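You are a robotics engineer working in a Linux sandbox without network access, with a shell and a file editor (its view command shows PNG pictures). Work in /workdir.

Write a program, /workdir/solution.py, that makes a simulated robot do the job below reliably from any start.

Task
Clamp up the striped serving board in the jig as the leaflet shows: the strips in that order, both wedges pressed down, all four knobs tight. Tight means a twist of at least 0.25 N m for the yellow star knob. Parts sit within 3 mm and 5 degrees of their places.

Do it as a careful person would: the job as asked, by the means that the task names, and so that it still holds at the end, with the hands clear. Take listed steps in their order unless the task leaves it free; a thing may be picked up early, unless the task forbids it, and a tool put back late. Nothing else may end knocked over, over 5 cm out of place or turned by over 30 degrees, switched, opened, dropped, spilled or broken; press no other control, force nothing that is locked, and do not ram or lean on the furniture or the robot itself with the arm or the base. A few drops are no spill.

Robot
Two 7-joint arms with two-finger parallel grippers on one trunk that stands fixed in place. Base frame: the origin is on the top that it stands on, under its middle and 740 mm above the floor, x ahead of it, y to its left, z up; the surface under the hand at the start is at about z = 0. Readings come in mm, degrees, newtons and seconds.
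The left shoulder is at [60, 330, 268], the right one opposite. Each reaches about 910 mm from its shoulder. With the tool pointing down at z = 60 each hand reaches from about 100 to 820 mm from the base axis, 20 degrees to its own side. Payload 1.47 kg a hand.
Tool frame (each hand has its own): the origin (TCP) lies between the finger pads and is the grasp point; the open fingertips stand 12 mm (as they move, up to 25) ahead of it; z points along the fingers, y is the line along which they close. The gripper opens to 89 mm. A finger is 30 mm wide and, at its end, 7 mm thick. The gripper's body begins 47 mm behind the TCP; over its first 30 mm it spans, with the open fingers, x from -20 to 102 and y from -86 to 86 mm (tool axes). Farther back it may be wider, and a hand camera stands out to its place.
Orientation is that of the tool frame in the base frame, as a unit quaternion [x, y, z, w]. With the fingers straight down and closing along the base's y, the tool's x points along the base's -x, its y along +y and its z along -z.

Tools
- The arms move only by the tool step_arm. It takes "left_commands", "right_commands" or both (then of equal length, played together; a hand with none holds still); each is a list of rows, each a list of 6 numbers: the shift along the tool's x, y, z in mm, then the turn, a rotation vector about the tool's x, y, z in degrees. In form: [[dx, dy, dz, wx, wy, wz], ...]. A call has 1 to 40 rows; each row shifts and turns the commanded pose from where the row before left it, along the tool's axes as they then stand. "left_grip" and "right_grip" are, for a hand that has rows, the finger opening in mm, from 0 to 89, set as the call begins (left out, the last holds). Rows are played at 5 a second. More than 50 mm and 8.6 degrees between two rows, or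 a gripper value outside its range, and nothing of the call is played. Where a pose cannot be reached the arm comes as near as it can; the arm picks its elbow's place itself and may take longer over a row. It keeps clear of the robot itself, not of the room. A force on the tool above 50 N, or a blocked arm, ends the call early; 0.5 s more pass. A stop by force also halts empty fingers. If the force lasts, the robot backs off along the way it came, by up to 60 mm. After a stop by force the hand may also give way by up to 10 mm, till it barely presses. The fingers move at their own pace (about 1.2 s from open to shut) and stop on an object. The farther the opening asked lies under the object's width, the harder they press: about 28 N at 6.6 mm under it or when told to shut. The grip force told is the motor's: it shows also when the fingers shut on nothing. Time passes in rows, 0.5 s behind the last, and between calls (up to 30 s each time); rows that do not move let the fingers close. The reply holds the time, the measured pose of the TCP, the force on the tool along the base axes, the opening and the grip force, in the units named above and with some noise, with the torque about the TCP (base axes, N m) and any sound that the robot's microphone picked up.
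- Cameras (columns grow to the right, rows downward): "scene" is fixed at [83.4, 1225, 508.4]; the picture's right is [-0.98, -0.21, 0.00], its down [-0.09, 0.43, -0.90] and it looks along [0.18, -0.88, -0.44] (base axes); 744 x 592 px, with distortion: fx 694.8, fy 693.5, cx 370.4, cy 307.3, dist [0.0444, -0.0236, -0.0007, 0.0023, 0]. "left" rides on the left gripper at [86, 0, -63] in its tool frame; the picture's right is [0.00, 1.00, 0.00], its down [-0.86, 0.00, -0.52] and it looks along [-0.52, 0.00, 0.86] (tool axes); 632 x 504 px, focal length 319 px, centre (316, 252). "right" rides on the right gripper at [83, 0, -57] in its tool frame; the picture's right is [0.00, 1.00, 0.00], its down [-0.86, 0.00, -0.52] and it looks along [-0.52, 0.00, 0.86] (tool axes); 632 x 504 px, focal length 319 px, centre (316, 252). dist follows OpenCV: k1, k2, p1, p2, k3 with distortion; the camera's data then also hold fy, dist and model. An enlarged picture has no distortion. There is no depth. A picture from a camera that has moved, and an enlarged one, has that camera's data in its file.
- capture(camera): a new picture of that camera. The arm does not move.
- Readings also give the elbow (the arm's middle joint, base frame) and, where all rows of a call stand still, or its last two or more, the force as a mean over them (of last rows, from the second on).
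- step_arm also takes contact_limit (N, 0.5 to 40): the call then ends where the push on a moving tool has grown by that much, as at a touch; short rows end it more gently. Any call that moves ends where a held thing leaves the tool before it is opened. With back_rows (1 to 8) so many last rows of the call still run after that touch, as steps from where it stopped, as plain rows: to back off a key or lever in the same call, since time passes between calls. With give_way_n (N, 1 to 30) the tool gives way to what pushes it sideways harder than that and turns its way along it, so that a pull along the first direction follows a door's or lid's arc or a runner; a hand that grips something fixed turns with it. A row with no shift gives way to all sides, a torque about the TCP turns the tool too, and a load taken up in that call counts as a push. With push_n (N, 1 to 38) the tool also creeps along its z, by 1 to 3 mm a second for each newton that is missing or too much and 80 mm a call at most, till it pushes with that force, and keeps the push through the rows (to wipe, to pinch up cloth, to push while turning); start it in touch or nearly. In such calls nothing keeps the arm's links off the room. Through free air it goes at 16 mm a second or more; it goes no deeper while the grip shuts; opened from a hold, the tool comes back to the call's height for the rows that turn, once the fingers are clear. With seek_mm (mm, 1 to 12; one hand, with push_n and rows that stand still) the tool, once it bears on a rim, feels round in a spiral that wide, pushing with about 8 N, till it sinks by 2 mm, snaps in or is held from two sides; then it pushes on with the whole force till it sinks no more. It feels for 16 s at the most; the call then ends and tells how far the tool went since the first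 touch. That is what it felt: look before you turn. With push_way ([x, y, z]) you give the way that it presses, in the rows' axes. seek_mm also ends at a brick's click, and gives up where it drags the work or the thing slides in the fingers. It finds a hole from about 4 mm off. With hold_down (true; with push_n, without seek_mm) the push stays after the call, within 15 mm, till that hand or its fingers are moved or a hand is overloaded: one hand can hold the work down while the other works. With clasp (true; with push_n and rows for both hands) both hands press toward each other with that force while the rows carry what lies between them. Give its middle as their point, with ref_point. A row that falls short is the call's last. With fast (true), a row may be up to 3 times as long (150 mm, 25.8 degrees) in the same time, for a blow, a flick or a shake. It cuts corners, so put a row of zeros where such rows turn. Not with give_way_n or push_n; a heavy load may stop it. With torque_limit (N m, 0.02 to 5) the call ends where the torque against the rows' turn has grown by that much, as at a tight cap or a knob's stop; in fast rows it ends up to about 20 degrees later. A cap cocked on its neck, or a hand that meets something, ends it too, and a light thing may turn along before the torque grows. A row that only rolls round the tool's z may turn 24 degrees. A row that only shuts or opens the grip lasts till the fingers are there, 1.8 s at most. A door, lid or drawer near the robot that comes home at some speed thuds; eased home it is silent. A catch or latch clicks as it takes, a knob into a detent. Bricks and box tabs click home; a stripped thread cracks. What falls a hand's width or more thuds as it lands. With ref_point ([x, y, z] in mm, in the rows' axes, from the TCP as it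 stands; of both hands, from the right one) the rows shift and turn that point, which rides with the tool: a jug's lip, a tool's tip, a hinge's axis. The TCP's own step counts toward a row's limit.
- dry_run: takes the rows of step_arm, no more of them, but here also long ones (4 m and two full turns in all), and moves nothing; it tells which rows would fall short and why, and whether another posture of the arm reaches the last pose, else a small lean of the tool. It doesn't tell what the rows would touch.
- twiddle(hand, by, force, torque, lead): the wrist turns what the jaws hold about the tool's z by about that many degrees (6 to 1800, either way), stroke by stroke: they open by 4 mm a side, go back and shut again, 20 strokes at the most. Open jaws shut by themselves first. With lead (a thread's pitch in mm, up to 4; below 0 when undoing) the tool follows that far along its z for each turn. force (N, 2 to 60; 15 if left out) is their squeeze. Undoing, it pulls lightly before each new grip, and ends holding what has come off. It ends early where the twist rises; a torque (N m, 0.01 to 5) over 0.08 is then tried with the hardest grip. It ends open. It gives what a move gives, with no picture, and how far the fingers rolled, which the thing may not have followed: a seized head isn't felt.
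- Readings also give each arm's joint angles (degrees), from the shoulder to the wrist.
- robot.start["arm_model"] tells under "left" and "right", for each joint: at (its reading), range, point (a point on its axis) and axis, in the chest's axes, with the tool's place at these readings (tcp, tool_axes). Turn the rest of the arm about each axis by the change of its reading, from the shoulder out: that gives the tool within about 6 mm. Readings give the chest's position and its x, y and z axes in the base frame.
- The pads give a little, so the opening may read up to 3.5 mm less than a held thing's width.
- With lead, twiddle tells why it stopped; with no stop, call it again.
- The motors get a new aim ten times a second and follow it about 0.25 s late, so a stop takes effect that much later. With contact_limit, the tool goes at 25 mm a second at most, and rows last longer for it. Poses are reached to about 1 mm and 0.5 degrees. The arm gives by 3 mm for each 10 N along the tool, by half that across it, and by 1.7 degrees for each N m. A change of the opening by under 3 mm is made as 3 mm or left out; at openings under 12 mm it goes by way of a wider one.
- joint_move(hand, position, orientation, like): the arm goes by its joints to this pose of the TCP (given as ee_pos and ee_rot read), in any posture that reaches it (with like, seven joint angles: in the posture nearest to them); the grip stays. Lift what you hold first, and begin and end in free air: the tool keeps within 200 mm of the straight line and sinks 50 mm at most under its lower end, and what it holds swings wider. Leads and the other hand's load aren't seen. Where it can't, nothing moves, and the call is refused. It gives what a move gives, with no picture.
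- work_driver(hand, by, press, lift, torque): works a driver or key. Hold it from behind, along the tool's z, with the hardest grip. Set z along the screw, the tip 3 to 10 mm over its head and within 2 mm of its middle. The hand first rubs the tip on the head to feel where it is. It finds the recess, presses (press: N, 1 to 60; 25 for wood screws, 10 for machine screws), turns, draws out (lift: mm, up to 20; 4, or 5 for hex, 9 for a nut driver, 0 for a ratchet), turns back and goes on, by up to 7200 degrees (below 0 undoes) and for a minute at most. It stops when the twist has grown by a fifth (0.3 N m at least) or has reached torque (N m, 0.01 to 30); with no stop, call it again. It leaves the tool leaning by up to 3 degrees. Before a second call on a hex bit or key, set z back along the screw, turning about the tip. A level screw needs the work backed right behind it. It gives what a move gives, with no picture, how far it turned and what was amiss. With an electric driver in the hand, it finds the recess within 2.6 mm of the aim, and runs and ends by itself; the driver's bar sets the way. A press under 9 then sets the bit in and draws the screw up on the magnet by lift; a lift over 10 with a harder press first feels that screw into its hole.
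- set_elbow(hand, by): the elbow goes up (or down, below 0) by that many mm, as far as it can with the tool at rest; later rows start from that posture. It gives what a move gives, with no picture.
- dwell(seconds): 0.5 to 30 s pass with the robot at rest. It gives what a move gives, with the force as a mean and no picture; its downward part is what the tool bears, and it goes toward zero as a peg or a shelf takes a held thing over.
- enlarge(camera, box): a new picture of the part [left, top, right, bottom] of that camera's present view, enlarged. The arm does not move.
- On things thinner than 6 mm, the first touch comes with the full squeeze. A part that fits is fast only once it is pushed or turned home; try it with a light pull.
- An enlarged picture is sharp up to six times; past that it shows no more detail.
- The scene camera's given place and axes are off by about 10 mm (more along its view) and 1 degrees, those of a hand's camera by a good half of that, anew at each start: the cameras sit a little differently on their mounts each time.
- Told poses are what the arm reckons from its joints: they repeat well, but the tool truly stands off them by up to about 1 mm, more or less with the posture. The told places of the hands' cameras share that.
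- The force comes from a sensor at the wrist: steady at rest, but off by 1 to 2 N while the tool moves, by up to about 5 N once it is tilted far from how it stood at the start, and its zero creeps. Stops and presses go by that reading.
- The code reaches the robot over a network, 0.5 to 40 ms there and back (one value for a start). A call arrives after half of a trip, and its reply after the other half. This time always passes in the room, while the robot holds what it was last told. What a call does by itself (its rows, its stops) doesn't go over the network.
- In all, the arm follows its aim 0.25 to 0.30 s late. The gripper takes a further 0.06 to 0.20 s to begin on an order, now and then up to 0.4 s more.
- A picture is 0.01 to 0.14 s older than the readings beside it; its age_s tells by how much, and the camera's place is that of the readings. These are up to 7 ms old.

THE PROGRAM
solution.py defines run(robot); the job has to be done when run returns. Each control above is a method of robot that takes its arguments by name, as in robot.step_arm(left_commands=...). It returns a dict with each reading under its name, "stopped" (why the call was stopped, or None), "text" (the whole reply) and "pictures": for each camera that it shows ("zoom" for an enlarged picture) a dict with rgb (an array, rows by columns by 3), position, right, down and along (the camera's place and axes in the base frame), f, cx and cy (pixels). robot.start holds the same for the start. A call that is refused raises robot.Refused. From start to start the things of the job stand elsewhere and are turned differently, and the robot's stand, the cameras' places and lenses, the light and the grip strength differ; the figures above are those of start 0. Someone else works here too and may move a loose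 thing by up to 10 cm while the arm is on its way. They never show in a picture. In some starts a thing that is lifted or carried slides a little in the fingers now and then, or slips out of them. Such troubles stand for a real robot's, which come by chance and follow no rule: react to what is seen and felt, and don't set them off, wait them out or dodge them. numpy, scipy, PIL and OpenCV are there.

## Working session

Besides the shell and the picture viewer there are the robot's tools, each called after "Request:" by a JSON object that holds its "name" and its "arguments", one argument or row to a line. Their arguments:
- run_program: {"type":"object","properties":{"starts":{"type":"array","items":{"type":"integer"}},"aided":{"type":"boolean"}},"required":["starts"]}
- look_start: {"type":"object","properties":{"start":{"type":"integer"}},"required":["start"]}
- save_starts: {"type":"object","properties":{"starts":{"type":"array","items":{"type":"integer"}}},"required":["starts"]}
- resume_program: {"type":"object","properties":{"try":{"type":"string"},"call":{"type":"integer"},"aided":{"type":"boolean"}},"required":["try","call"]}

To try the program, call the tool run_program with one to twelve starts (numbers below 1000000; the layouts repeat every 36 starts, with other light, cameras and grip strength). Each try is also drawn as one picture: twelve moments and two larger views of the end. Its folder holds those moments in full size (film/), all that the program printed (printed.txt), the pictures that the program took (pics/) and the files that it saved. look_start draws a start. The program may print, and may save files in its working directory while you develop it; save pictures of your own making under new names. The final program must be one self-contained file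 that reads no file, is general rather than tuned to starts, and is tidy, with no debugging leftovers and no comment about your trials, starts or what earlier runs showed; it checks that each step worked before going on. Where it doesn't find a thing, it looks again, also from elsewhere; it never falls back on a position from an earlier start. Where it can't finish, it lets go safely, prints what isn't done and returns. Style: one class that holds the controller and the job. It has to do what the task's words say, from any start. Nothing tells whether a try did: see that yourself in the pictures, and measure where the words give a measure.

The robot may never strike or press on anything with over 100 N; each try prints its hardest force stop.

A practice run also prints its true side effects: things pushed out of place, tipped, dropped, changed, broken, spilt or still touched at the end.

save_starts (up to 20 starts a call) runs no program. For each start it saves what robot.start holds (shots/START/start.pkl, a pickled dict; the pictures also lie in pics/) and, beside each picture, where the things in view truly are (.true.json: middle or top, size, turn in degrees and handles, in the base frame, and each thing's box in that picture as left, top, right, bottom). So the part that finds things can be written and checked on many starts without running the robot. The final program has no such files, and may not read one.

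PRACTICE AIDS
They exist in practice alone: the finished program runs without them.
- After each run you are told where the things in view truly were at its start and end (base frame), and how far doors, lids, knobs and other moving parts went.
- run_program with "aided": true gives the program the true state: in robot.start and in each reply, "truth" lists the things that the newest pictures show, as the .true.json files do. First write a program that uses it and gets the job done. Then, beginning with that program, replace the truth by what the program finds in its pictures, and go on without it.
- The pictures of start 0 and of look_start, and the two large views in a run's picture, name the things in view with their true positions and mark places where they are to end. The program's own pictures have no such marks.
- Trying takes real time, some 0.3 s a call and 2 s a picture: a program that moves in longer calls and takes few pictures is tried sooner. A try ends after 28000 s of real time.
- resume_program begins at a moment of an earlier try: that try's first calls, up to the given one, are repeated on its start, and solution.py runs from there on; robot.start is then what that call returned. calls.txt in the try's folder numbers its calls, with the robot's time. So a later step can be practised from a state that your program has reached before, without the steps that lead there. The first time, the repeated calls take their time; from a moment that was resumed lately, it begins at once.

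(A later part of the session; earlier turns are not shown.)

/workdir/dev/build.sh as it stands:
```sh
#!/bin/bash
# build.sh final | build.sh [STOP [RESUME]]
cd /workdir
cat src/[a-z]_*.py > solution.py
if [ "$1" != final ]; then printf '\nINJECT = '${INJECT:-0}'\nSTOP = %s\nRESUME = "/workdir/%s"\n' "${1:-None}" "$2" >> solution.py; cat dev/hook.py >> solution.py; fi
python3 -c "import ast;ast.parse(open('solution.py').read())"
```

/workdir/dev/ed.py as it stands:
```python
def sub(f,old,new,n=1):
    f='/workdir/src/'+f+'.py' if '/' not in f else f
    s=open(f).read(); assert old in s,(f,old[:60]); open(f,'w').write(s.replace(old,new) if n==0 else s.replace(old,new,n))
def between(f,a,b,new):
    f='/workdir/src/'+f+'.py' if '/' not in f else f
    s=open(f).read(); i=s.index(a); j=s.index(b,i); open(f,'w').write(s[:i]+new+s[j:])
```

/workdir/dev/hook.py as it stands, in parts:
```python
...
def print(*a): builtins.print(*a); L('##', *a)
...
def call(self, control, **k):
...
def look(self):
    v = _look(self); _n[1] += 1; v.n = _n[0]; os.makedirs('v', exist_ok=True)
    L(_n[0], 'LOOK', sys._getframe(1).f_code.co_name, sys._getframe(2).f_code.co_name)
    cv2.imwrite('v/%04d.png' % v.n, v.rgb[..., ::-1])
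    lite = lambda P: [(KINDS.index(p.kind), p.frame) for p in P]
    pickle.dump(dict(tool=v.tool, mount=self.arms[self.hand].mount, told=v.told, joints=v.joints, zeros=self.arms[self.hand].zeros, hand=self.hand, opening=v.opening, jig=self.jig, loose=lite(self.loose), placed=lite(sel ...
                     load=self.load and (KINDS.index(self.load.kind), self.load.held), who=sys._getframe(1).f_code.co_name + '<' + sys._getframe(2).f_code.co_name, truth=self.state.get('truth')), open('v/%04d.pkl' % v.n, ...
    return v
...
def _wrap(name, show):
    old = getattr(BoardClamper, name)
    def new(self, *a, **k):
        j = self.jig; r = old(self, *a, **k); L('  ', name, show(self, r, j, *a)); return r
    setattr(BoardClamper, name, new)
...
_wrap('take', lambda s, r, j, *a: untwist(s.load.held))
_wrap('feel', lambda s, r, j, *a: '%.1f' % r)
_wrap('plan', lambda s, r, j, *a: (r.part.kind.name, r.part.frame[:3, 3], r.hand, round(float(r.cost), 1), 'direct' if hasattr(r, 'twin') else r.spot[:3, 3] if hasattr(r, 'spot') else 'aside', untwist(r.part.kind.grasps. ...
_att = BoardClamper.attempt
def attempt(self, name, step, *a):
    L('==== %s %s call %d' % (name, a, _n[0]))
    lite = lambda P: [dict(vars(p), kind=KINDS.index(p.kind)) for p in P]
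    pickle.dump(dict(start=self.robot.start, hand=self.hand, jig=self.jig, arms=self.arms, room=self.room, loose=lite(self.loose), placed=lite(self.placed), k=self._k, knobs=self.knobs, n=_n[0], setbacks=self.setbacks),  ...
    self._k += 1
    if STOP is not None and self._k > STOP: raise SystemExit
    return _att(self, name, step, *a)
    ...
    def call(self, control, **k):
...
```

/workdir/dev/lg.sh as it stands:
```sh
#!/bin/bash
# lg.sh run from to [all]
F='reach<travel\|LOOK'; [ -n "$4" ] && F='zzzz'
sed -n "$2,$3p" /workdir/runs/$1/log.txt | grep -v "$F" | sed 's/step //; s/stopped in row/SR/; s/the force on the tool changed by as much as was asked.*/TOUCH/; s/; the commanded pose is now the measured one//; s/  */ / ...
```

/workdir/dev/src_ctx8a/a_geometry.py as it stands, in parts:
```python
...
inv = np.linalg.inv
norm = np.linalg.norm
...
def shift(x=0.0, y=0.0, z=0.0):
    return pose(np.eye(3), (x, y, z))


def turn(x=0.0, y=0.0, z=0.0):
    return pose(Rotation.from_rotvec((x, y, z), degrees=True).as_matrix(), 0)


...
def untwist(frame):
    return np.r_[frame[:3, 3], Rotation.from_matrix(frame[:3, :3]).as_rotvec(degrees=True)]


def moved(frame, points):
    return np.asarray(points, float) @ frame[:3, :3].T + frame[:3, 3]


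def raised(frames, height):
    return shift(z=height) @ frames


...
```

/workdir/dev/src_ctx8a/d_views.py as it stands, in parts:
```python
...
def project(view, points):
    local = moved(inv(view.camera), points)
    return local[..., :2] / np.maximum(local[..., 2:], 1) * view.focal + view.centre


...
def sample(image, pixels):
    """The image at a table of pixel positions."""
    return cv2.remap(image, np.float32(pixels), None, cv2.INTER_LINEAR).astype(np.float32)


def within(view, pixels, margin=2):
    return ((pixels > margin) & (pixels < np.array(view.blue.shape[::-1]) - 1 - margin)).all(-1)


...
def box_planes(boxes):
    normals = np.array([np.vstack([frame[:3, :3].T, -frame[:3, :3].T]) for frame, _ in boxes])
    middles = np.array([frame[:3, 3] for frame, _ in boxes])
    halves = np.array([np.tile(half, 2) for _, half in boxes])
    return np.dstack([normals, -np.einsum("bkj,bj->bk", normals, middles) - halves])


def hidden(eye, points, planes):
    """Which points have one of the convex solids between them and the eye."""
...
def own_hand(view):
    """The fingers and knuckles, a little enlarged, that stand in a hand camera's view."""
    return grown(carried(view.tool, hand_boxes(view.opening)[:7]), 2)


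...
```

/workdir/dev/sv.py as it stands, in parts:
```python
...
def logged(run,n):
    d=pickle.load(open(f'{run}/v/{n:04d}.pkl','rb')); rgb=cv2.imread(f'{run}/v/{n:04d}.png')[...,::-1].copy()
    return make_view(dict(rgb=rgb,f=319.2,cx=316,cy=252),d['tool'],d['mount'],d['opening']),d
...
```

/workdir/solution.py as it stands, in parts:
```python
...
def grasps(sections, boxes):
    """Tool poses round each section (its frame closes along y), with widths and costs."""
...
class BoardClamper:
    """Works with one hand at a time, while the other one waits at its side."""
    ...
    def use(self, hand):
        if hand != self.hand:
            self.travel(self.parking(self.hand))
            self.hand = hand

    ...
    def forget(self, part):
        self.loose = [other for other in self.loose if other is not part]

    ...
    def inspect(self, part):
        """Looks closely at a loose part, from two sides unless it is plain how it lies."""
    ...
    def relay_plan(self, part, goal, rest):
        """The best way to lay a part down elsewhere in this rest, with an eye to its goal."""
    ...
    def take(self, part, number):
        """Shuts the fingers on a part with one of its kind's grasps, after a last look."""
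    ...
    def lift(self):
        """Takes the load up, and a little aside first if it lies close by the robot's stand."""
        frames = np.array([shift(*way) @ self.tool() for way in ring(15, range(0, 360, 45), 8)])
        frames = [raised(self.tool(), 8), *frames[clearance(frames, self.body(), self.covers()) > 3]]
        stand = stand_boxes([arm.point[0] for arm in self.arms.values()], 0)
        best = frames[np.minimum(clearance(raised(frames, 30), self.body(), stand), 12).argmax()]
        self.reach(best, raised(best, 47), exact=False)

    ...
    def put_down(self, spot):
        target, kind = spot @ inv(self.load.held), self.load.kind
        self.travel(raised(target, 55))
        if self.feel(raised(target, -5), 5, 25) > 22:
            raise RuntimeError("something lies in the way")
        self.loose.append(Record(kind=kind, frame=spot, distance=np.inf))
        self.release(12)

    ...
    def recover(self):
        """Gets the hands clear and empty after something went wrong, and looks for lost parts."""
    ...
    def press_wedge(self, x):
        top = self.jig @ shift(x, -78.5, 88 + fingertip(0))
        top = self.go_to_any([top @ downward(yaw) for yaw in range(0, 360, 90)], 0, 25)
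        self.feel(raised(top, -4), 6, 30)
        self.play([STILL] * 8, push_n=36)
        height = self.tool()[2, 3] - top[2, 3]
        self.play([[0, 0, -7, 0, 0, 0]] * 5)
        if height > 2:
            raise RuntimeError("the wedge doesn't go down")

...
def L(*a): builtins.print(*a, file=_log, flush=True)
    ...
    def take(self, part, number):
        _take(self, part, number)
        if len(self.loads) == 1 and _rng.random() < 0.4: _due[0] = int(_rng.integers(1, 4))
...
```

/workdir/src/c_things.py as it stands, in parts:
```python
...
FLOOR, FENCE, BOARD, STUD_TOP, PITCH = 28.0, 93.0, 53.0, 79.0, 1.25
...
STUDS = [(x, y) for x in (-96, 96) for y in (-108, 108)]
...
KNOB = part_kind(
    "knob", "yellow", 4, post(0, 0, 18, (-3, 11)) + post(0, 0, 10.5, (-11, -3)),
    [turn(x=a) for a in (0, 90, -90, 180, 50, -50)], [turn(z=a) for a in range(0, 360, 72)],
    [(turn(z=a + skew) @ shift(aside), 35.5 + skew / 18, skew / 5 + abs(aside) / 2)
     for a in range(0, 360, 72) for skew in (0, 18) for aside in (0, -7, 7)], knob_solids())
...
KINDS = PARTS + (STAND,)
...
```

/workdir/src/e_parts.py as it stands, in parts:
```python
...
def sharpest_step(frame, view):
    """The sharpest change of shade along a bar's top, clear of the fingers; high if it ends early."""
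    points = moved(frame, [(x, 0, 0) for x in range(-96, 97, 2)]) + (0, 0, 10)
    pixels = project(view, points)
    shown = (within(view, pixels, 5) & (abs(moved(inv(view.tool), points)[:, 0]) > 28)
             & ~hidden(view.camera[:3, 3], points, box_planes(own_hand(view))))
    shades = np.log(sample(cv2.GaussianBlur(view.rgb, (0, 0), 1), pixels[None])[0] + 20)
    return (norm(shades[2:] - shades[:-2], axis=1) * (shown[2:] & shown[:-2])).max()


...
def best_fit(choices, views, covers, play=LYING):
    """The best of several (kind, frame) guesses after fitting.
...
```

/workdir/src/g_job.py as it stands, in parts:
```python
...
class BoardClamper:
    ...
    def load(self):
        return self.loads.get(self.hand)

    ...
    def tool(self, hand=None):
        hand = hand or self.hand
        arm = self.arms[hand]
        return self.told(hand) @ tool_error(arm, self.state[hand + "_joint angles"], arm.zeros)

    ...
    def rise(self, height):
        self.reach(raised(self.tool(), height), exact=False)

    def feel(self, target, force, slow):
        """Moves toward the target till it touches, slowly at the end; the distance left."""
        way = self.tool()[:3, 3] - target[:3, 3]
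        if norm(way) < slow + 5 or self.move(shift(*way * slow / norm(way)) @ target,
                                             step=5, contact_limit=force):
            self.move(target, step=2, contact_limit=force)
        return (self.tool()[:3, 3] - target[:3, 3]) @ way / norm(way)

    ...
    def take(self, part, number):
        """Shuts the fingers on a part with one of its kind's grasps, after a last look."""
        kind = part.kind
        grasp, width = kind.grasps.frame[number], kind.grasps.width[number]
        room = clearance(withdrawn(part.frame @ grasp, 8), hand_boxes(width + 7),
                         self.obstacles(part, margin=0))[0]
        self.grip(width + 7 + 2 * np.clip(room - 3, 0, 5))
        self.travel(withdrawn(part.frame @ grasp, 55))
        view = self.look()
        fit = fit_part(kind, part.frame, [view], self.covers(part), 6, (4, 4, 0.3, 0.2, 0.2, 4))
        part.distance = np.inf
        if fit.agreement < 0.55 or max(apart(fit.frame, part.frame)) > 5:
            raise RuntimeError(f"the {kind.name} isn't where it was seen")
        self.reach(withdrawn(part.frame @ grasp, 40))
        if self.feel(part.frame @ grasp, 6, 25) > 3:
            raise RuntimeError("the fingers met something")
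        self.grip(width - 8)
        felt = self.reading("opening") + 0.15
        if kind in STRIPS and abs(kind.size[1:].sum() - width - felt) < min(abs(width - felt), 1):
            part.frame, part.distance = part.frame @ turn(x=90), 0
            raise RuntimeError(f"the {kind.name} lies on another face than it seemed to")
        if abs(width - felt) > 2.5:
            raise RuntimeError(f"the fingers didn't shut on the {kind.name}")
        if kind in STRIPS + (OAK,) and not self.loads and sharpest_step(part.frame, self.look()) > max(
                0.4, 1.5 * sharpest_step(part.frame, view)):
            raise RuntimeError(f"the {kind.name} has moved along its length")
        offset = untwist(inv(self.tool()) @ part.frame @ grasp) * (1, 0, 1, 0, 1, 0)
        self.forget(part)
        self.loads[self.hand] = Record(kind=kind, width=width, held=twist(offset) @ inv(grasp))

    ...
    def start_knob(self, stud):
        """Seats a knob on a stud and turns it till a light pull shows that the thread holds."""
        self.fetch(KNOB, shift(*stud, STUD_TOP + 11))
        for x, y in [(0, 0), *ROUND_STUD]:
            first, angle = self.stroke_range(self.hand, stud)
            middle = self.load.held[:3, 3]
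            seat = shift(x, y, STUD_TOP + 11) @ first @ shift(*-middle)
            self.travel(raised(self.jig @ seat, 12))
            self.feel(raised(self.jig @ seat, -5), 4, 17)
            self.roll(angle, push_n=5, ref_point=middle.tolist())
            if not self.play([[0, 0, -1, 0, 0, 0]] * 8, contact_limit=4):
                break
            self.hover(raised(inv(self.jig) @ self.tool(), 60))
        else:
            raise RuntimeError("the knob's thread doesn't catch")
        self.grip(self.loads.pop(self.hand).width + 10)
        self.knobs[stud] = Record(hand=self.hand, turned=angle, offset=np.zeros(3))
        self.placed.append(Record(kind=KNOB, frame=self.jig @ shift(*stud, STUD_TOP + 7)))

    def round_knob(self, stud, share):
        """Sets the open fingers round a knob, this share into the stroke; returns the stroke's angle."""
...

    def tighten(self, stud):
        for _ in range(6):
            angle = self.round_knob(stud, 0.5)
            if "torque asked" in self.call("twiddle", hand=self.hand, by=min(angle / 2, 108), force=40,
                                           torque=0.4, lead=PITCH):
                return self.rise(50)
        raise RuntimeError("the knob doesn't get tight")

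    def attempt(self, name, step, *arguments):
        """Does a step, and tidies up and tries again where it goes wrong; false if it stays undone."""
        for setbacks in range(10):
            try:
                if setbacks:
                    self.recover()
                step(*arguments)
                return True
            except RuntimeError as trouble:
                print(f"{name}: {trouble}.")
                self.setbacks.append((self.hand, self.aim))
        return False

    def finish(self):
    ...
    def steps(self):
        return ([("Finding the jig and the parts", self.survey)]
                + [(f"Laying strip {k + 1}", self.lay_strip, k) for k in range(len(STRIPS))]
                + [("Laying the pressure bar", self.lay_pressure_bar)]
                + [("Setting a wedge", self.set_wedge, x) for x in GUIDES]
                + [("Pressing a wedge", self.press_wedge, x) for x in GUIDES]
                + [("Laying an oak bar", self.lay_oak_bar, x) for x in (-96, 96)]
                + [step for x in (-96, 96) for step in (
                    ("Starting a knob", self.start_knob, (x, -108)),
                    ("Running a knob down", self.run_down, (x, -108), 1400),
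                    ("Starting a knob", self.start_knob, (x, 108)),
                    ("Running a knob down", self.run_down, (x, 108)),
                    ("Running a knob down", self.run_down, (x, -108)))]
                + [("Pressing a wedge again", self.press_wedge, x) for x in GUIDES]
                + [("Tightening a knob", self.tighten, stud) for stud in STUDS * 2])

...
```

View /tmp/a.jpg

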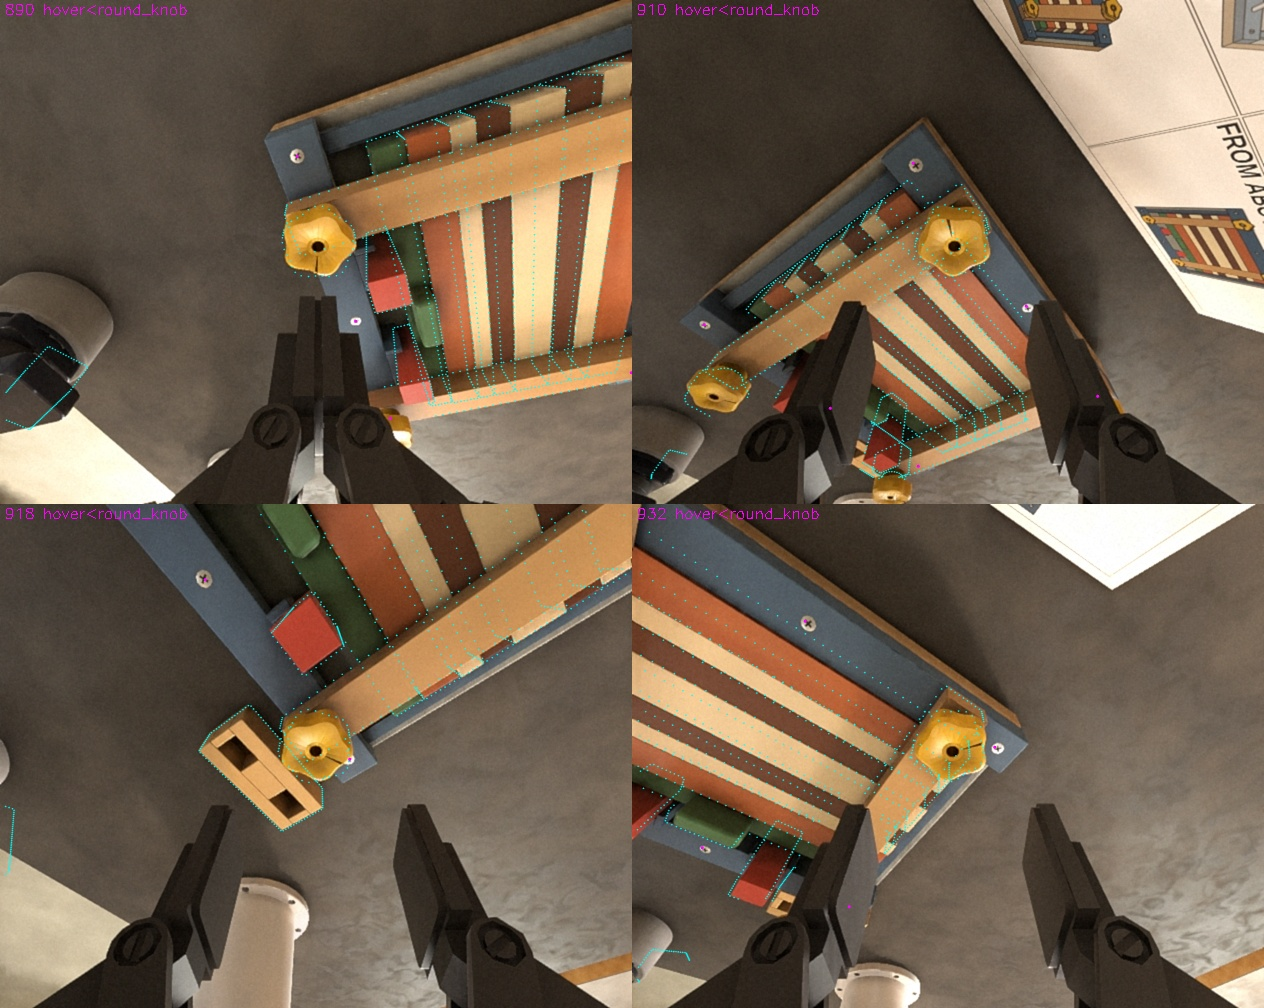

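```bash
cd /workdir; cat > /tmp/e2.py <<'E'
exec(open('/workdir/dev/ed.py').read())
between('g_job','    def tighten(self, stud):','    def attempt(self','''    def tighten(self, stud):
        """Twists a knob till it resists, and returns how its lobes are then turned."""
        for _ in range(6):
            angle = self.round_knob(stud, 0.5)
            if "torque asked" in self.call("twiddle", hand=self.hand, by=min(angle / 2, 108),
                                           force=40, torque=0.4, lead=PITCH):
                self.rise(70)
                seat = self.jig @ shift(*stud, BOARD + 29)
                fit = best_fit([(KNOB, seat @ turn(z=yaw)) for yaw in (0, 24, 48)], [self.look()], [])
                return untwist(inv(seat) @ fit.frame)[5]
        raise RuntimeError("the knob doesn't get tight")

    def tighten_all(self):
        """Goes round the knobs till they have stopped turning, since the work settles under them."""
        angles = np.array([self.tighten(stud) for stud in STUDS])
        for _ in range(3):
            before, angles = angles, np.array([self.tighten(stud) for stud in STUDS])
            if abs((angles - before + 36) % 72 - 36).max() < 12:
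                break

''')
sub('g_job','''[("Tightening a knob", self.tighten, stud) for stud in STUDS * 2])''','''[("Tightening the knobs", self.tighten_all)])''')
sub('g_job','''            self.feel(raised(self.jig @ seat, -5), 4, 17)
''','''            if self.feel(raised(self.jig @ seat, -10), 4, 22) < 1.5:
                self.load.held = self.load.held @ shift(z=8) @ turn(y=180)
                raise RuntimeError("the knob is upside down")
''')
sub('/workdir/dev/hook.py',"_wrap('feel',","_wrap('tighten', lambda s, r, j, *a: (a, '%.1f' % r))\n_wrap('feel',")
E
python3 /tmp/e2.py
for s in 9 10; do n=$(grep -n "moved along" runs/032_start$s/log.txt | cut -d: -f1); W=200 dev/lg.sh 032_start$s $((n-16)) $((n+22)) all | grep -v "reach<travel\|join swing"; echo; done
```

```text
568 LOOK look_at inspect
 inspect STND(209,-176,15) knob(176,50,11) knob(75,62,11) knob(163,141,11) knob(155,-293,11) oak (195,-505,9)
 plan ('oak bar',array([ 194.9,-505.4,8.9]),'right',1.7,'direct',array([ 50.9,0. ,22. ,178.5,0. ,-23.5]))
569 948/860 r grip<take<fetch<lay_oak_bar 1 {'right_grip': 45.0} p [234.0,-504.6,186.9] F [-0.9,-0.7,0.6] T0.10,-0.15,-0.03 o 45.2 q [-38 -28 3 149 -10 75 148] 
571 LOOK take new
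 fit take oak bar 0.96 0.99 [-0.1 0.1 -0.1 0. -0. -0.1]
572 954/864 r reach<take<fetch<lay_oak_bar 2 p [244.4,-496.2,69.9] F [-0.9,-0.5,0.4] T0.08,-0.15,0.00 o 45.2 q [-34 -17 0 163 -15 46 -33] 
573 955/865 r feel<take<fetch<lay_oak_bar 4 {'contact': 6} p [244.7,-495.9,55.4] F [-0.9,-0.8,0.3] T0.12,-0.14,-0.02 o 45.2 q [-34 -14 0 164 -16 42 -32] 
574 958/867 r feel<take<fetch<lay_oak_bar 14 {'contact': 6} p [244.6,-495.9,29.9] F [-0.8,-0.6,0.4] T0.10,-0.12,-0.02 o 45.2 q [-35 -8 0 164 -18 36 -31] 
 feel -0.4
575 960/868 r grip<take<fetch<lay_oak_bar 1 {'right_grip': 20.0} p [244.7,-495.9,30.0] F [-0.8,-0.5,0.5] T0.08,-0.13,-0.02 o 28.1 q [-35 -8 0 164 -18 36 -31] 
576 LOOK take new
 0.55
 0.03
## Laying an oak bar: the oak bar has moved along its length.
577 961/870 r grip<recover 1 {'right_grip': 36.1} p [244.7,-495.9,29.9] F [-0.9,-0.5,0.4] T0.09,-0.13,-0.02 o 36.5 q [-35 -8 0 164 -18 36 -31] 
578 963/871 r recover 4 p [245.4,-496.5,149.1] F [-0.8,-0.5,0.3] T0.09,-0.12,-0.01 o 36.5 q [-32 -30 -1 157 -11 64 -38] 
580 966/873 r grip<look_at<look_over<scan 1 {'right_grip': 89.0} p [211.1,-498.6,308.9] F [-0.2,0.6,-0.7] T-0.08,-0.05,-0.02 o 88.7 q [-63 -62 -2 152 15 82 -65] 
581 LOOK look_at look_over
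 plan ('oak bar',array([ 195.3,-506.2,8.8]),'right',2.4,'direct',array([ 80. ,0. ,18.8,180. ,0. ,0. ]))
583 LOOK look_at inspect
 inspect STND(209,-176,15) knob(176,50,11) knob(75,62,11) knob(163,141,11) knob(155,-293,11) STND(-80,-75,15) oak (195,-506,9)
 plan ('oak bar',array([ 195.3,-505.9,8.7]),'right',2.4,'direct',array([ 80. ,0. ,18.8,180. ,0. ,0. ]))
584 972/881 r grip<take<fetch<lay_oak_bar 1 {'right_grip': 45.0} p [161.9,-526.8,186.3] F [-0.2,0.5,-0.4] T-0.06,-0.03,-0.02 o 45.2 q [ -80 -46 0 161 19 73 -117] 
586 LOOK take new
 fit take oak bar 0.94 0.98 [-0.4 -0.2 -0. 0. 0. -0. ]
587 976/884 r reach<take<fetch<lay_oak_bar 2 p [273.7,-489.9,67.4] F [-0.5,-0.2,0.2] T0.04,-0.08,0.00 o 45.2 q [-35 -21 -1 168 -1 32 -47] 
588 977/885 r feel<take<fetch<lay_oak_bar 5 {'contact': 6} p [273.9,-489.9,51.0] F [-0.6,-0.4,0.1] T0.06,-0.08,0.02 o 45.2 q [-35 -17 -1 169 -1 28 -47] 
589 980/886 r feel<take<fetch<lay_oak_bar 14 {'contact': 6} p [274.1,-490.2,27.6] F [-0.6,-0.3,0.1] T0.04,-0.08,0.00 o 45.2 q [-35 -11 -2 169 -1 21 -47] 
 feel 0.6
590 982/888 r grip<take<fetch<lay_oak_bar 1 {'right_grip': 20.0} p [274.3,-490.1,28.6] F [-1.1,0.2,1.7] T0.08,0.02,-0.02 o 28.1 q [-35 -11 -2 169 -1 21 -47] 
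591 LOOK take new
 0.06
 0.04

77 LOOK look_at inspect
 inspect waln(458,232,12) waln(320,468,12) cher(318,577,12) STND(210,-75,15) narr(507,315,12) wide(392,393,12) wedg(131,-41,7) knob(169,44,11) knob(132,221,11) knob(256,267,11) oak (322,-325,9) narr(3
 plan ('cherry strip',array([ 348.5,-207. ,12.4]),'right',0.9,'direct',array([ 0. ,0. ,18.9,180. ,0. ,0. ]))
78 159/149 r grip<take<fetch<lay_strip 1 {'right_grip': 41.0} p [375.2,-161.7,186.4] F [-0.4,0.2,0.1] T-0.03,-0.06,0.00 o 40.8 q [ 30 -12 0 135 -5 65 -26] 
80 LOOK take new
 fit take cherry strip 0.78 0.90 [ 0.2 0.5 -0. -0. -0. 0.1]
81 162/152 r reach<take<fetch<lay_strip 2 p [348.9,-206.7,71.2] F [0.0,0.1,-0.2] T-0.02,-0.01,-0.01 o 40.8 q [ 21 -12 2 159 0 32 22] 
82 163/152 r feel<take<fetch<lay_strip 5 {'contact': 6} p [348.3,-207.1,56.2] F [0.1,0.0,-0.3] T0.00,0.02,-0.01 o 40.8 q [ 21 -9 2 160 0 29 21] 
83 166/154 r feel<take<fetch<lay_strip 14 {'contact': 6} p [348.0,-207.2,31.1] F [0.2,0.1,-0.2] T0.00,0.02,-0.01 o 40.8 q [ 20 -3 2 160 0 22 22] 
 feel 0.1
84 168/156 r grip<take<fetch<lay_strip 1 {'right_grip': 16.0} p [348.1,-207.3,31.1] F [0.1,-0.7,1.2] T0.05,0.01,-0.01 o 24.0 q [ 20 -3 2 161 0 22 23] 
85 LOOK take new
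 0.44
 0.26
## Laying strip 1: the cherry strip has moved along its length.
86 170/157 r grip<recover 1 {'right_grip': 32.0} p [347.9,-207.3,31.1] F [0.1,-0.1,-0.1] T0.01,0.00,0.00 o 32.0 q [ 20 -3 2 161 0 22 22] 
87 171/158 r recover 4 p [348.2,-206.8,150.1] F [0.1,0.1,-0.4] T-0.02,0.01,-0.01 o 32.0 q [ 20 -25 2 154 0 50 21] 
89 174/160 r grip<look_at<look_over<scan 1 {'right_grip': 89.0} p [312.1,-207.9,307.2] F [-0.7,0.2,0.5] T-0.03,-0.07,-0.02 o 88.8 q [ 32 -56 1 151 -10 67 35] 
90 LOOK look_at look_over
 plan ('cherry strip',array([ 348.2,-207.8,12.3]),'right',1.0,'direct',array([ -0. ,-0. ,18.9,0. ,180. ,0. ]))
92 LOOK look_at inspect
 inspect waln(458,232,12) waln(320,468,12) cher(318,577,12) STND(210,-75,15) narr(507,315,12) wide(392,393,12) wedg(131,-41,7) knob(169,44,11) knob(132,221,11) knob(256,267,11) oak (321,-325,9) narr(3
 plan ('cherry strip',array([ 348.4,-207.4,12.2]),'right',1.0,'direct',array([ -0. ,-0. ,18.9,0. ,180. ,0. ]))
93 181/170 r grip<take<fetch<lay_strip 1 {'right_grip': 41.0} p [311.7,-187.9,189.0] F [-1.8,0.1,0.4] T-0.01,-0.24,0.04 o 40.8 q [ 37 -41 4 161 -19 54 81] 
95 LOOK take new
 fit take cherry strip 0.79 0.92 [ 0.2 -0.6 -0.1 -0. -0.2 -0.2]
96 188/175 r reach<take<fetch<lay_strip 2 p [348.1,-207.7,70.6] F [0.3,-0.1,-0.1] T0.02,0.04,0.00 o 40.8 q [ 29 -12 -6 159 -2 33 -155] 
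97 189/176 r feel<take<fetch<lay_strip 4 {'contact': 6} p [349.0,-207.1,56.5] F [0.0,0.1,-0.1] T-0.01,0.01,0.00 o 40.8 q [ 29 -9 -6 160 -2 28 -155] 
98 192/178 r feel<take<fetch<lay_strip 14 {'contact': 6} p [346.8,-206.9,30.4] F [0.3,-0.1,-0.3] T0.02,0.04,-0.01 o 40.8 q [ 29 -3 -6 161 -1 22 -156] 
 feel -0.5
99 194/180 r grip<take<fetch<lay_strip 1 {'right_grip': 16.0} p [347.1,-207.1,30.5] F [0.2,0.1,0.0] T-0.01,0.01,-0.01 o 24.0 q [ 29 -3 -6 161 -1 22 -156] 
100 LOOK take new
 0.32
 0.26
```

```bash
cd /workdir; cat > /tmp/t7.py <<'E'
exec(open('/workdir/dev/sv.py').read().split("if __name__")[0])
ims=[]
for run,ns in (('032_start9',(571,576)),('032_start10',(80,85))):
  for n in ns:
    v,d=logged('/workdir/runs/'+run,n)
    k,T=min([(k,T) for k,T in d['loose'] if KINDS[k].long],key=lambda p:norm(p[1][:2,3]-v.tool[:2,3]))
    im=v.rgb[...,::-1].copy()
    points = moved(T, [(x, 0, 0) for x in range(-96, 97, 2)]) + (0, 0, 10)
    px=project(v,points)
    shown = (within(v, px, 5) & (abs(moved(inv(v.tool), points)[:, 0]) > 28)& ~hidden(v.camera[:3, 3], points, box_planes(own_hand(v))))
    sh=np.log(sample(cv2.GaussianBlur(v.rgb, (0, 0), 1), px[None])[0] + 20)
    st=(norm(sh[2:] - sh[:-2], axis=1) * (shown[2:] & shown[:-2]))
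    for u,s in zip(px,shown):
        if s: cv2.circle(im,tuple(int(a) for a in u+(12,0)),1,(255,255,0),-1)
    cv2.circle(im,tuple(int(a) for a in px[st.argmax()+1]),9,(255,0,255),1)
    print(run,n,st.max(),-96+2*(st.argmax()+1))
    ims.append(im)
cv2.imwrite('/tmp/a.jpg',np.vstack([np.hstack(ims[:2]),np.hstack(ims[2:])]))
E
python3 /tmp/t7.py
```

```text
032_start9 571 0.02780288 76
032_start9 576 0.54861635 82
032_start10 80 0.26382414 62
032_start10 85 0.43906707 62
```

View /tmp/a.jpg

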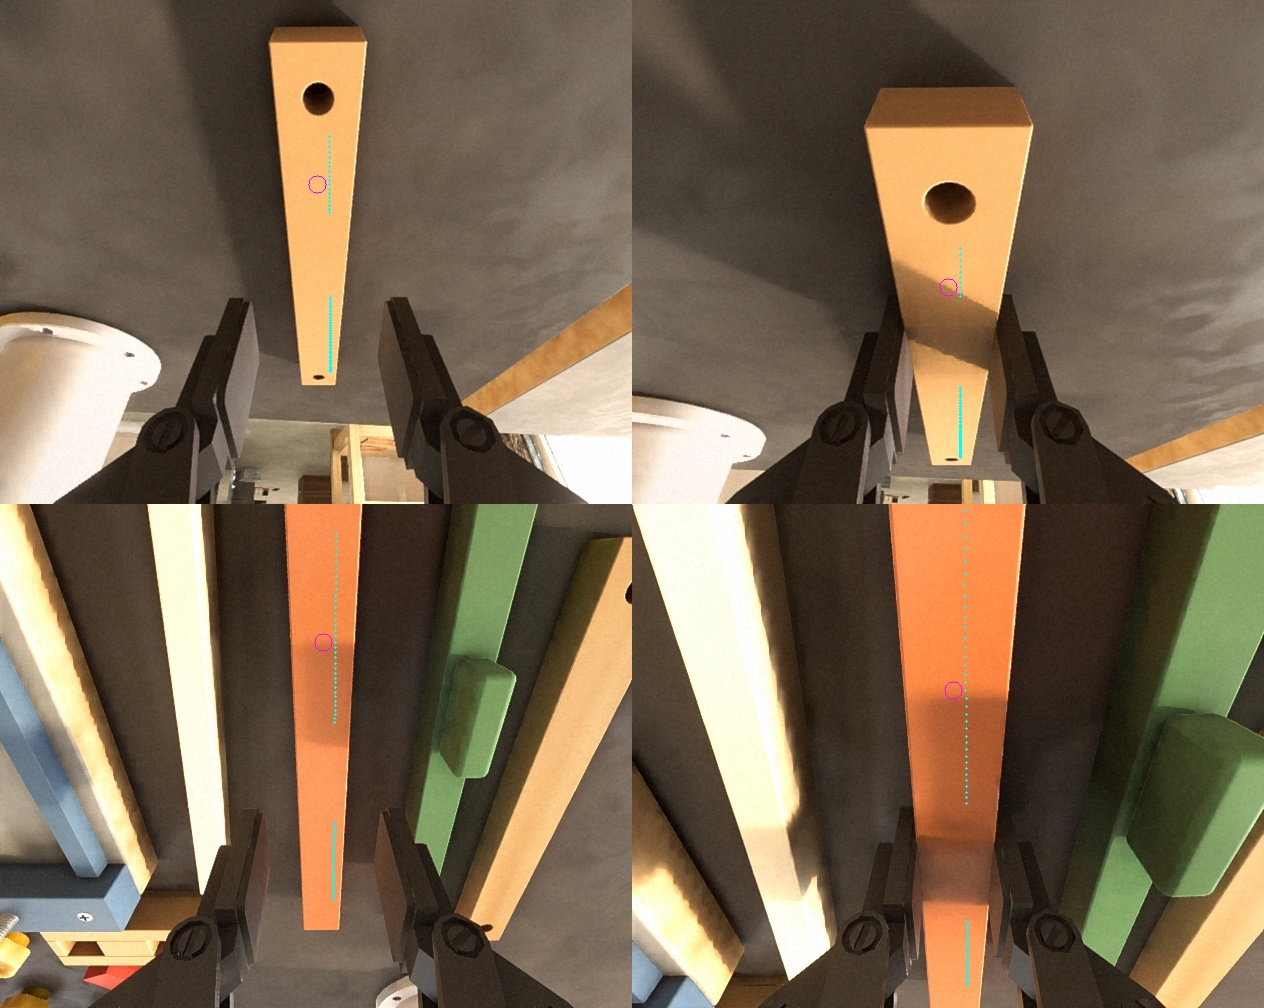

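```bash
cd /workdir; cat > /tmp/t8.py <<'E'
exec(open('/workdir/dev/sv.py').read().split("if __name__")[0])
def step(frame,view,w,span):
    points = moved(frame, [(x, 0, 0) for x in range(-96, 97, 2)]) + (0, 0, 10)
    pixels = project(view, points)
    shown = (within(view, pixels, 5) & (abs(moved(inv(view.tool), points)[:, 0]) > 28)
             & ~hidden(view.camera[:3, 3], points, box_planes(own_hand(view))))
    shades = np.log(sample(cv2.GaussianBlur(view.rgb, (0, 0), 1), pixels[None])[0] + 20)
    shades=shades-(1-w)*shades.mean(1,keepdims=True)
    return (norm(shades[span:] - shades[:-span], axis=1) * (shown[span:] & shown[:-span])).max()
R={}
for run in sorted(glob.glob('/workdir/runs/032_start*')):
    P=[(int(f[-8:-4]),pickle.load(open(f,'rb'))) for f in sorted(glob.glob(run+'/v/*.pkl'))]
    for (n0,a),(n,b) in zip(P,P[1:]):
        if a['who'].startswith('take') and b['who'].startswith('take') and n-n0<8:
            v,d=logged(run,n)
            k,T=min([(k,T) for k,T in d['loose'] if KINDS[k].long],key=lambda p:norm(p[1][:2,3]-v.tool[:2,3]))
            for w in (1,.3,.15):
                R.setdefault((KINDS[k].colour,w),[]).append([step(T@shift(x),v,w,2) for x in (0,-45,45)])
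for key in sorted(R):
    a=np.array(R[key]); print(key,len(a),'true max',np.sort(a[:,0])[::-1][:4],'shifted min',np.sort(a[:,1:].ravel())[[0,1,2,4,8,12,16]])
E
python3 /tmp/t8.py
```

```text
('cherry', 0.15) 17 true max [0.11 0.08 0.07 0.06] shifted min [0.01 0.02 0.02 0.02 0.03 0.03 0.04]
('cherry', 0.3) 17 true max [0.14 0.11 0.07 0.07] shifted min [0.02 0.02 0.02 0.02 0.03 0.04 0.05]
('cherry', 1) 17 true max [0.44 0.32 0.17 0.14] shifted min [0.04 0.04 0.05 0.05 0.06 0.08 0.09]
('maple', 0.15) 24 true max [0.11 0.05 0.04 0.03] shifted min [0.   0.01 0.01 0.02 0.02 0.02 0.02]
('maple', 0.3) 24 true max [0.11 0.05 0.04 0.04] shifted min [0.   0.02 0.02 0.02 0.02 0.02 0.02]
('maple', 1) 24 true max [0.13 0.1  0.1  0.09] shifted min [0.01 0.03 0.03 0.04 0.04 0.05 0.05]
('oak', 0.15) 17 true max [0.09 0.04 0.04 0.03] shifted min [0.01 0.01 0.01 0.01 0.02 0.03 0.23]
('oak', 0.3) 17 true max [0.17 0.05 0.04 0.04] shifted min [0.01 0.01 0.02 0.02 0.02 0.03 0.32]
('oak', 1) 17 true max [0.55 0.12 0.12 0.09] shifted min [0.03 0.04 0.04 0.04 0.04 0.06 0.9 ]
('walnut', 0.15) 19 true max [0.21 0.07 0.05 0.05] shifted min [0.01 0.01 0.02 0.02 0.02 0.03 0.03]
('walnut', 0.3) 19 true max [0.25 0.09 0.06 0.05] shifted min [0.01 0.02 0.02 0.02 0.03 0.03 0.03]
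('walnut', 1) 19 true max [0.66 0.23 0.14 0.11] shifted min [0.03 0.03 0.04 0.04 0.05 0.06 0.07]
```

```bash
cd /workdir; sed -i 's/R.setdefault((KINDS\[k\].colour,w),\[\]).append(\[step(T@shift(x),v,w,2) for x in (0,-45,45)\])/v0=logged(run,n0)[0]; R.setdefault((KINDS[k].colour,w),[]).append([step(T,v,w,2), max(step(T@shift(x),v0,w,2) for x in (-45,45))])/; s/\[\[0,1,2,4,8,12,16\]\]/[:10]/' /tmp/t8.py; python3 /tmp/t8.py
```

```text
('cherry', 0.15) 17 true max [0.11 0.08 0.07 0.06] shifted min [0.18 0.21 0.25 0.25 0.25 0.28 0.28 0.29 0.31 0.32]
('cherry', 0.3) 17 true max [0.14 0.11 0.07 0.07] shifted min [0.22 0.22 0.28 0.29 0.29 0.32 0.32 0.33 0.33 0.35]
('cherry', 1) 17 true max [0.44 0.32 0.17 0.14] shifted min [0.35 0.5  0.53 0.55 0.57 0.58 0.59 0.6  0.62 0.68]
('maple', 0.15) 24 true max [0.11 0.05 0.04 0.03] shifted min [0.12 0.13 0.14 0.15 0.16 0.17 0.17 0.18 0.19 0.2 ]
('maple', 0.3) 24 true max [0.11 0.05 0.04 0.04] shifted min [0.16 0.22 0.23 0.27 0.3  0.31 0.33 0.34 0.35 0.37]
('maple', 1) 24 true max [0.13 0.1  0.1  0.09] shifted min [0.39 0.68 0.76 0.9  0.99 1.03 1.07 1.07 1.12 1.17]
('oak', 0.15) 17 true max [0.09 0.04 0.04 0.03] shifted min [0.57 0.58 0.59 0.61 0.61 0.61 0.62 0.62 0.62 0.63]
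('oak', 0.3) 17 true max [0.17 0.05 0.04 0.04] shifted min [0.96 1.04 1.08 1.09 1.09 1.09 1.1  1.1  1.11 1.11]
('oak', 1) 17 true max [0.55 0.12 0.12 0.09] shifted min [2.93 3.34 3.37 3.4  3.46 3.48 3.5  3.51 3.51 3.51]
('walnut', 0.15) 19 true max [0.21 0.07 0.05 0.05] shifted min [0.14 0.14 0.14 0.14 0.15 0.16 0.16 0.17 0.17 0.18]
('walnut', 0.3) 19 true max [0.25 0.09 0.06 0.05] shifted min [0.14 0.14 0.15 0.16 0.17 0.17 0.17 0.17 0.18 0.18]
('walnut', 1) 19 true max [0.66 0.23 0.14 0.11] shifted min [0.14 0.17 0.2  0.21 0.21 0.22 0.26 0.27 0.27 0.28]
```

```bash
cd /workdir; cat > /tmp/e3.py <<'E'
exec(open('/workdir/dev/ed.py').read())
sub('e_parts','''    return (norm(shades[2:] - shades[:-2], axis=1)''','''    shades -= 0.8 * shades.mean(1, keepdims=True)  # a shadow's edge is to count for little
    return (norm(shades[2:] - shades[:-2], axis=1)''')
sub('g_job','0.4, 1.5 * sharpest_step','0.125, 1.5 * sharpest_step')
E
python3 /tmp/e3.py; grep -n "^##" runs/032_start12/log.txt; for n in $(grep -n "^##" runs/032_start12/log.txt | cut -d: -f1); do W=200 dev/lg.sh 032_start12 $((n-9)) $((n+3)) all | grep -v "reach<travel\|join swing"; echo; done; grep "press_wedge 8" runs/032_start12/log.txt | cut -c1-170;  grep -A1 "feel<press_wedge" runs/032_start12/log.txt | grep "^   feel"
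```

```text
151:## Laying strip 2: the narrow maple strip isn't where it was seen.
270:## Laying strip 4: the fingers met something.
1124:## Pressing a wedge again: the wedge doesn't go down.
 plan ('narrow maple strip',array([448.3,-56.8,12.6]),'right',0.8,'direct',array([ 0.,0.,19.,180.,0.,0.]))
120 LOOK look_at inspect
 inspect cher(369,461,13) waln(403,656,13) STND(208,25,15) narr(293,384,13) knob(139,86,11) knob(100,199,11) knob(179,240,11) waln(333,336,12) oak (390,-224,9) pres(380,-163,12) wedg(183,-162,11) wedg
 plan ('narrow maple strip',array([448.3,-57. ,12.6]),'right',0.8,'direct',array([ 0.,0.,19.,180.,0.,0.]))
121 208/195 r grip<take<fetch<lay_strip 1 {'right_grip': 31.0} p [445.5,-94.7,186.0] F [-0.4,0.9,-1.2] T-0.06,-0.04,0.00 o 30.8 q [ 27 -5 -2 133 24 46 -82] 
123 LOOK take new
 fit take narrow maple strip 0.00 0.40 [-0. 0.7 -0. -0. 0. -0. ]
## Laying strip 2: the narrow maple strip isn't where it was seen.
124 212/199 r grip<recover 1 {'right_grip': 38.8} p [448.5,-56.4,85.6] F [0.1,0.0,0.1] T0.01,0.02,0.02 o 38.7 q [ 36 13 -1 126 0 41 31] 
125 214/199 r recover 3 p [448.2,-56.2,149.5] F [0.1,0.0,-0.2] T0.02,0.03,0.01 o 38.7 q [ 36 6 -1 122 0 51 32] 

200 330/311 l grip<take<fetch<lay_strip 1 {'left_grip': 45.0} p [426.5,99.3,224.8] F [-0.9,-0.3,0.4] T0.01,-0.12,-0.04 o 44.9 q [ 29 3 11 113 -16 77 135] 
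203 LOOK take new
 fit take wide maple strip 0.83 1.00 [-0.9 1.5 0. -0. 0.1 -0.2]
204 336/315 l reach<take<fetch<lay_strip 2 p [372.4,526.2,70.8] F [0.2,0.1,0.3] T-0.01,0.03,0.01 o 44.9 q [-24 -2 -7 149 0 33 -38] 
205 337/316 l feel<take<fetch<lay_strip 4 {'contact': 6} p [373.0,525.4,56.6] F [0.2,-0.2,0.5] T0.03,0.04,0.01 o 44.9 q [-24 0 -7 149 0 30 -38] 
206 339/317 l feel<take<fetch<lay_strip 14 {'contact': 6} p [372.8,526.9,48.4] F [-0.3,-0.3,1.4] T-0.03,0.03,-0.01 o 45.1 q [-24 1 -7 149 0 28 -39] SR 8 (left hand): TOUCH
 feel 17.0
## Laying strip 4: the fingers met something.
207 340/318 l grip<recover 1 {'left_grip': 53.1} p [372.8,526.8,48.3] F [0.1,-0.1,0.1] T0.01,0.02,0.01 o 53.2 q [-24 2 -7 149 0 28 -39] 
208 342/319 l recover 4 p [371.7,526.5,150.0] F [0.1,-0.2,-0.1] T0.03,0.02,0.00 o 53.2 q [-24 -13 -7 144 -2 48 -37] 

848 1481/1723 r reach<rise<run_down 3 p [280.1,52.0,156.8] F [0.1,-0.1,0.0] T0.04,0.05,0.01 o 46.0 q [ 42 0 17 129 0 51 -52] 
==== Pressing a wedge again (-50,) call 848
849 1482/1724 r grip<go_to_any<press_wedge 1 {'right_grip': 0.0} p [280.1,52.1,156.7] F [0.2,0.0,-0.1] T0.03,0.06,0.02 o 0.0 q [ 42 0 17 129 0 51 -52] 
852 1489/1730 r feel<press_wedge 17 {'contact': 6} p [310.2,200.4,112.2] F [-0.1,-0.4,1.1] T-0.01,0.04,0.02 o 0.0 q [ 62 29 2 96 -1 54 -24] SR 17 (right hand): TOUCH
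 feel 5.1
853 1491/1736 r press_wedge 8 {'push_n': 36} p [310.9,203.6,113.3] F [-7.4,-13.6,36.5] T-0.77,0.29,-0.04 o 0.0 q [ 62 29 2 95 -1 54 -23] 
854 1493/1740 r press_wedge 5 p [310.3,200.9,124.6] F [0.2,-0.2,0.2] T0.05,0.05,0.00 o 0.0 q [ 62 28 3 96 -1 55 -23] 
## Pressing a wedge again: the wedge doesn't go down.
855 1494/1741 r grip<recover 1 {'right_grip': 8.0} p [310.4,200.8,124.6] F [0.2,-0.1,0.0] T0.03,0.05,0.00 o 7.9 q [ 62 28 3 96 -1 55 -23] 
856 1495/1741 r recover 2 p [310.3,201.0,154.8] F [0.1,-0.1,0.0] T0.03,0.04,0.01 o 7.9 q [ 62 26 3 94 -1 59 -23] 

443 707/666 l step press_wedge 8 {'push_n': 36} p [310.5, 199.7, 112.4] F [-14.0, 7.9, 37.0] T0.22,0.67,-0.02 o 0.0 q [ 27 -26   0 162   0  44  27]  
449 717/678 l step press_wedge 8 {'push_n': 36} p [309.1, 99.6, 112.2] F [-10.5, 11.0, 35.3] T0.34,0.45,-0.04 o 0.0 q [ 40 -14   2 152   1  41  41]  
853 1491/1736 r step press_wedge 8 {'push_n': 36} p [310.9, 203.6, 113.3] F [-7.4, -13.6, 36.5] T-0.77,0.29,-0.04 o 0.0 q [ 62  29   2  95  -1  54 -23]  
863 1508/1754 r step press_wedge 8 {'push_n': 36} p [309.8, 202.9, 112.7] F [-7.3, -13.8, 35.6] T-0.44,0.28,0.00 o 0.0 q [  61   29    3   97   -1   53 -113]  
869 1520/1767 r step press_wedge 8 {'push_n': 36} p [309.6, 104.6, 112.9] F [-8.5, -12.5, 36.0] T-0.40,0.36,0.02 o 0.0 q [  58   14    1  119    0   46 -119]  
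   feel 4.5
   feel 4.3
   feel 5.1
   feel 5.2
   feel 5.1
```

```bash
cd /workdir; python3 - <<'E'
exec(open('/workdir/dev/ed.py').read())
sub('g_job','''        if height > 2:
            raise RuntimeError("the wedge doesn't go down")''','''        if height > 3:
            raise RuntimeError("the wedge doesn't go down")''')
E
cat > dev/x_flip.py <<'E'

def flip(self):
    knobs = [p for p in self.loose if p.kind is KNOB]
    part = max(knobs, key=lambda p: p.frame[0, 3] - 0.3 * abs(p.frame[1, 3]))
    for p in knobs:
        if p is not part: p.kind = OTHER
    KNOB.count = 1
    goal = shift(-96, -108, 90)
    mine = lambda: [p for p in self.loose if p.kind is KNOB][0]
    for rest in (KNOB.rests[1], KNOB.rests[3]):
        self.inspect(mine()); part = mine(); L('PART', untwist(part.frame), part.score)
        plan = self.relay_plan(part, goal, rest); L('RELAY', plan.cost, untwist(plan.spot), untwist(KNOB.grasps.frame[plan.grasp]))
        self.use(plan.hand); self.take(part, plan.grasp); self.lift(); self.put_down(plan.spot)
    self.forget(mine())
    self.recover()
OTHER = Record(**vars(KNOB)); OTHER.name = 'other'; OTHER.count = 0; OTHER.colour = 'yellow'
class _K(tuple):
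    def index(s, k): return [i for i, x in enumerate(s) if x is k or (k is OTHER and x is KNOB)][0]
KINDS = _K(KINDS)
BoardClamper.steps = lambda self: [("survey", self.survey), ("flip", flip, self), ("knob", self.start_knob, (-96, -108))]
E
dev/build.sh; cat dev/x_flip.py >> solution.py
```

```text
(no output)
```

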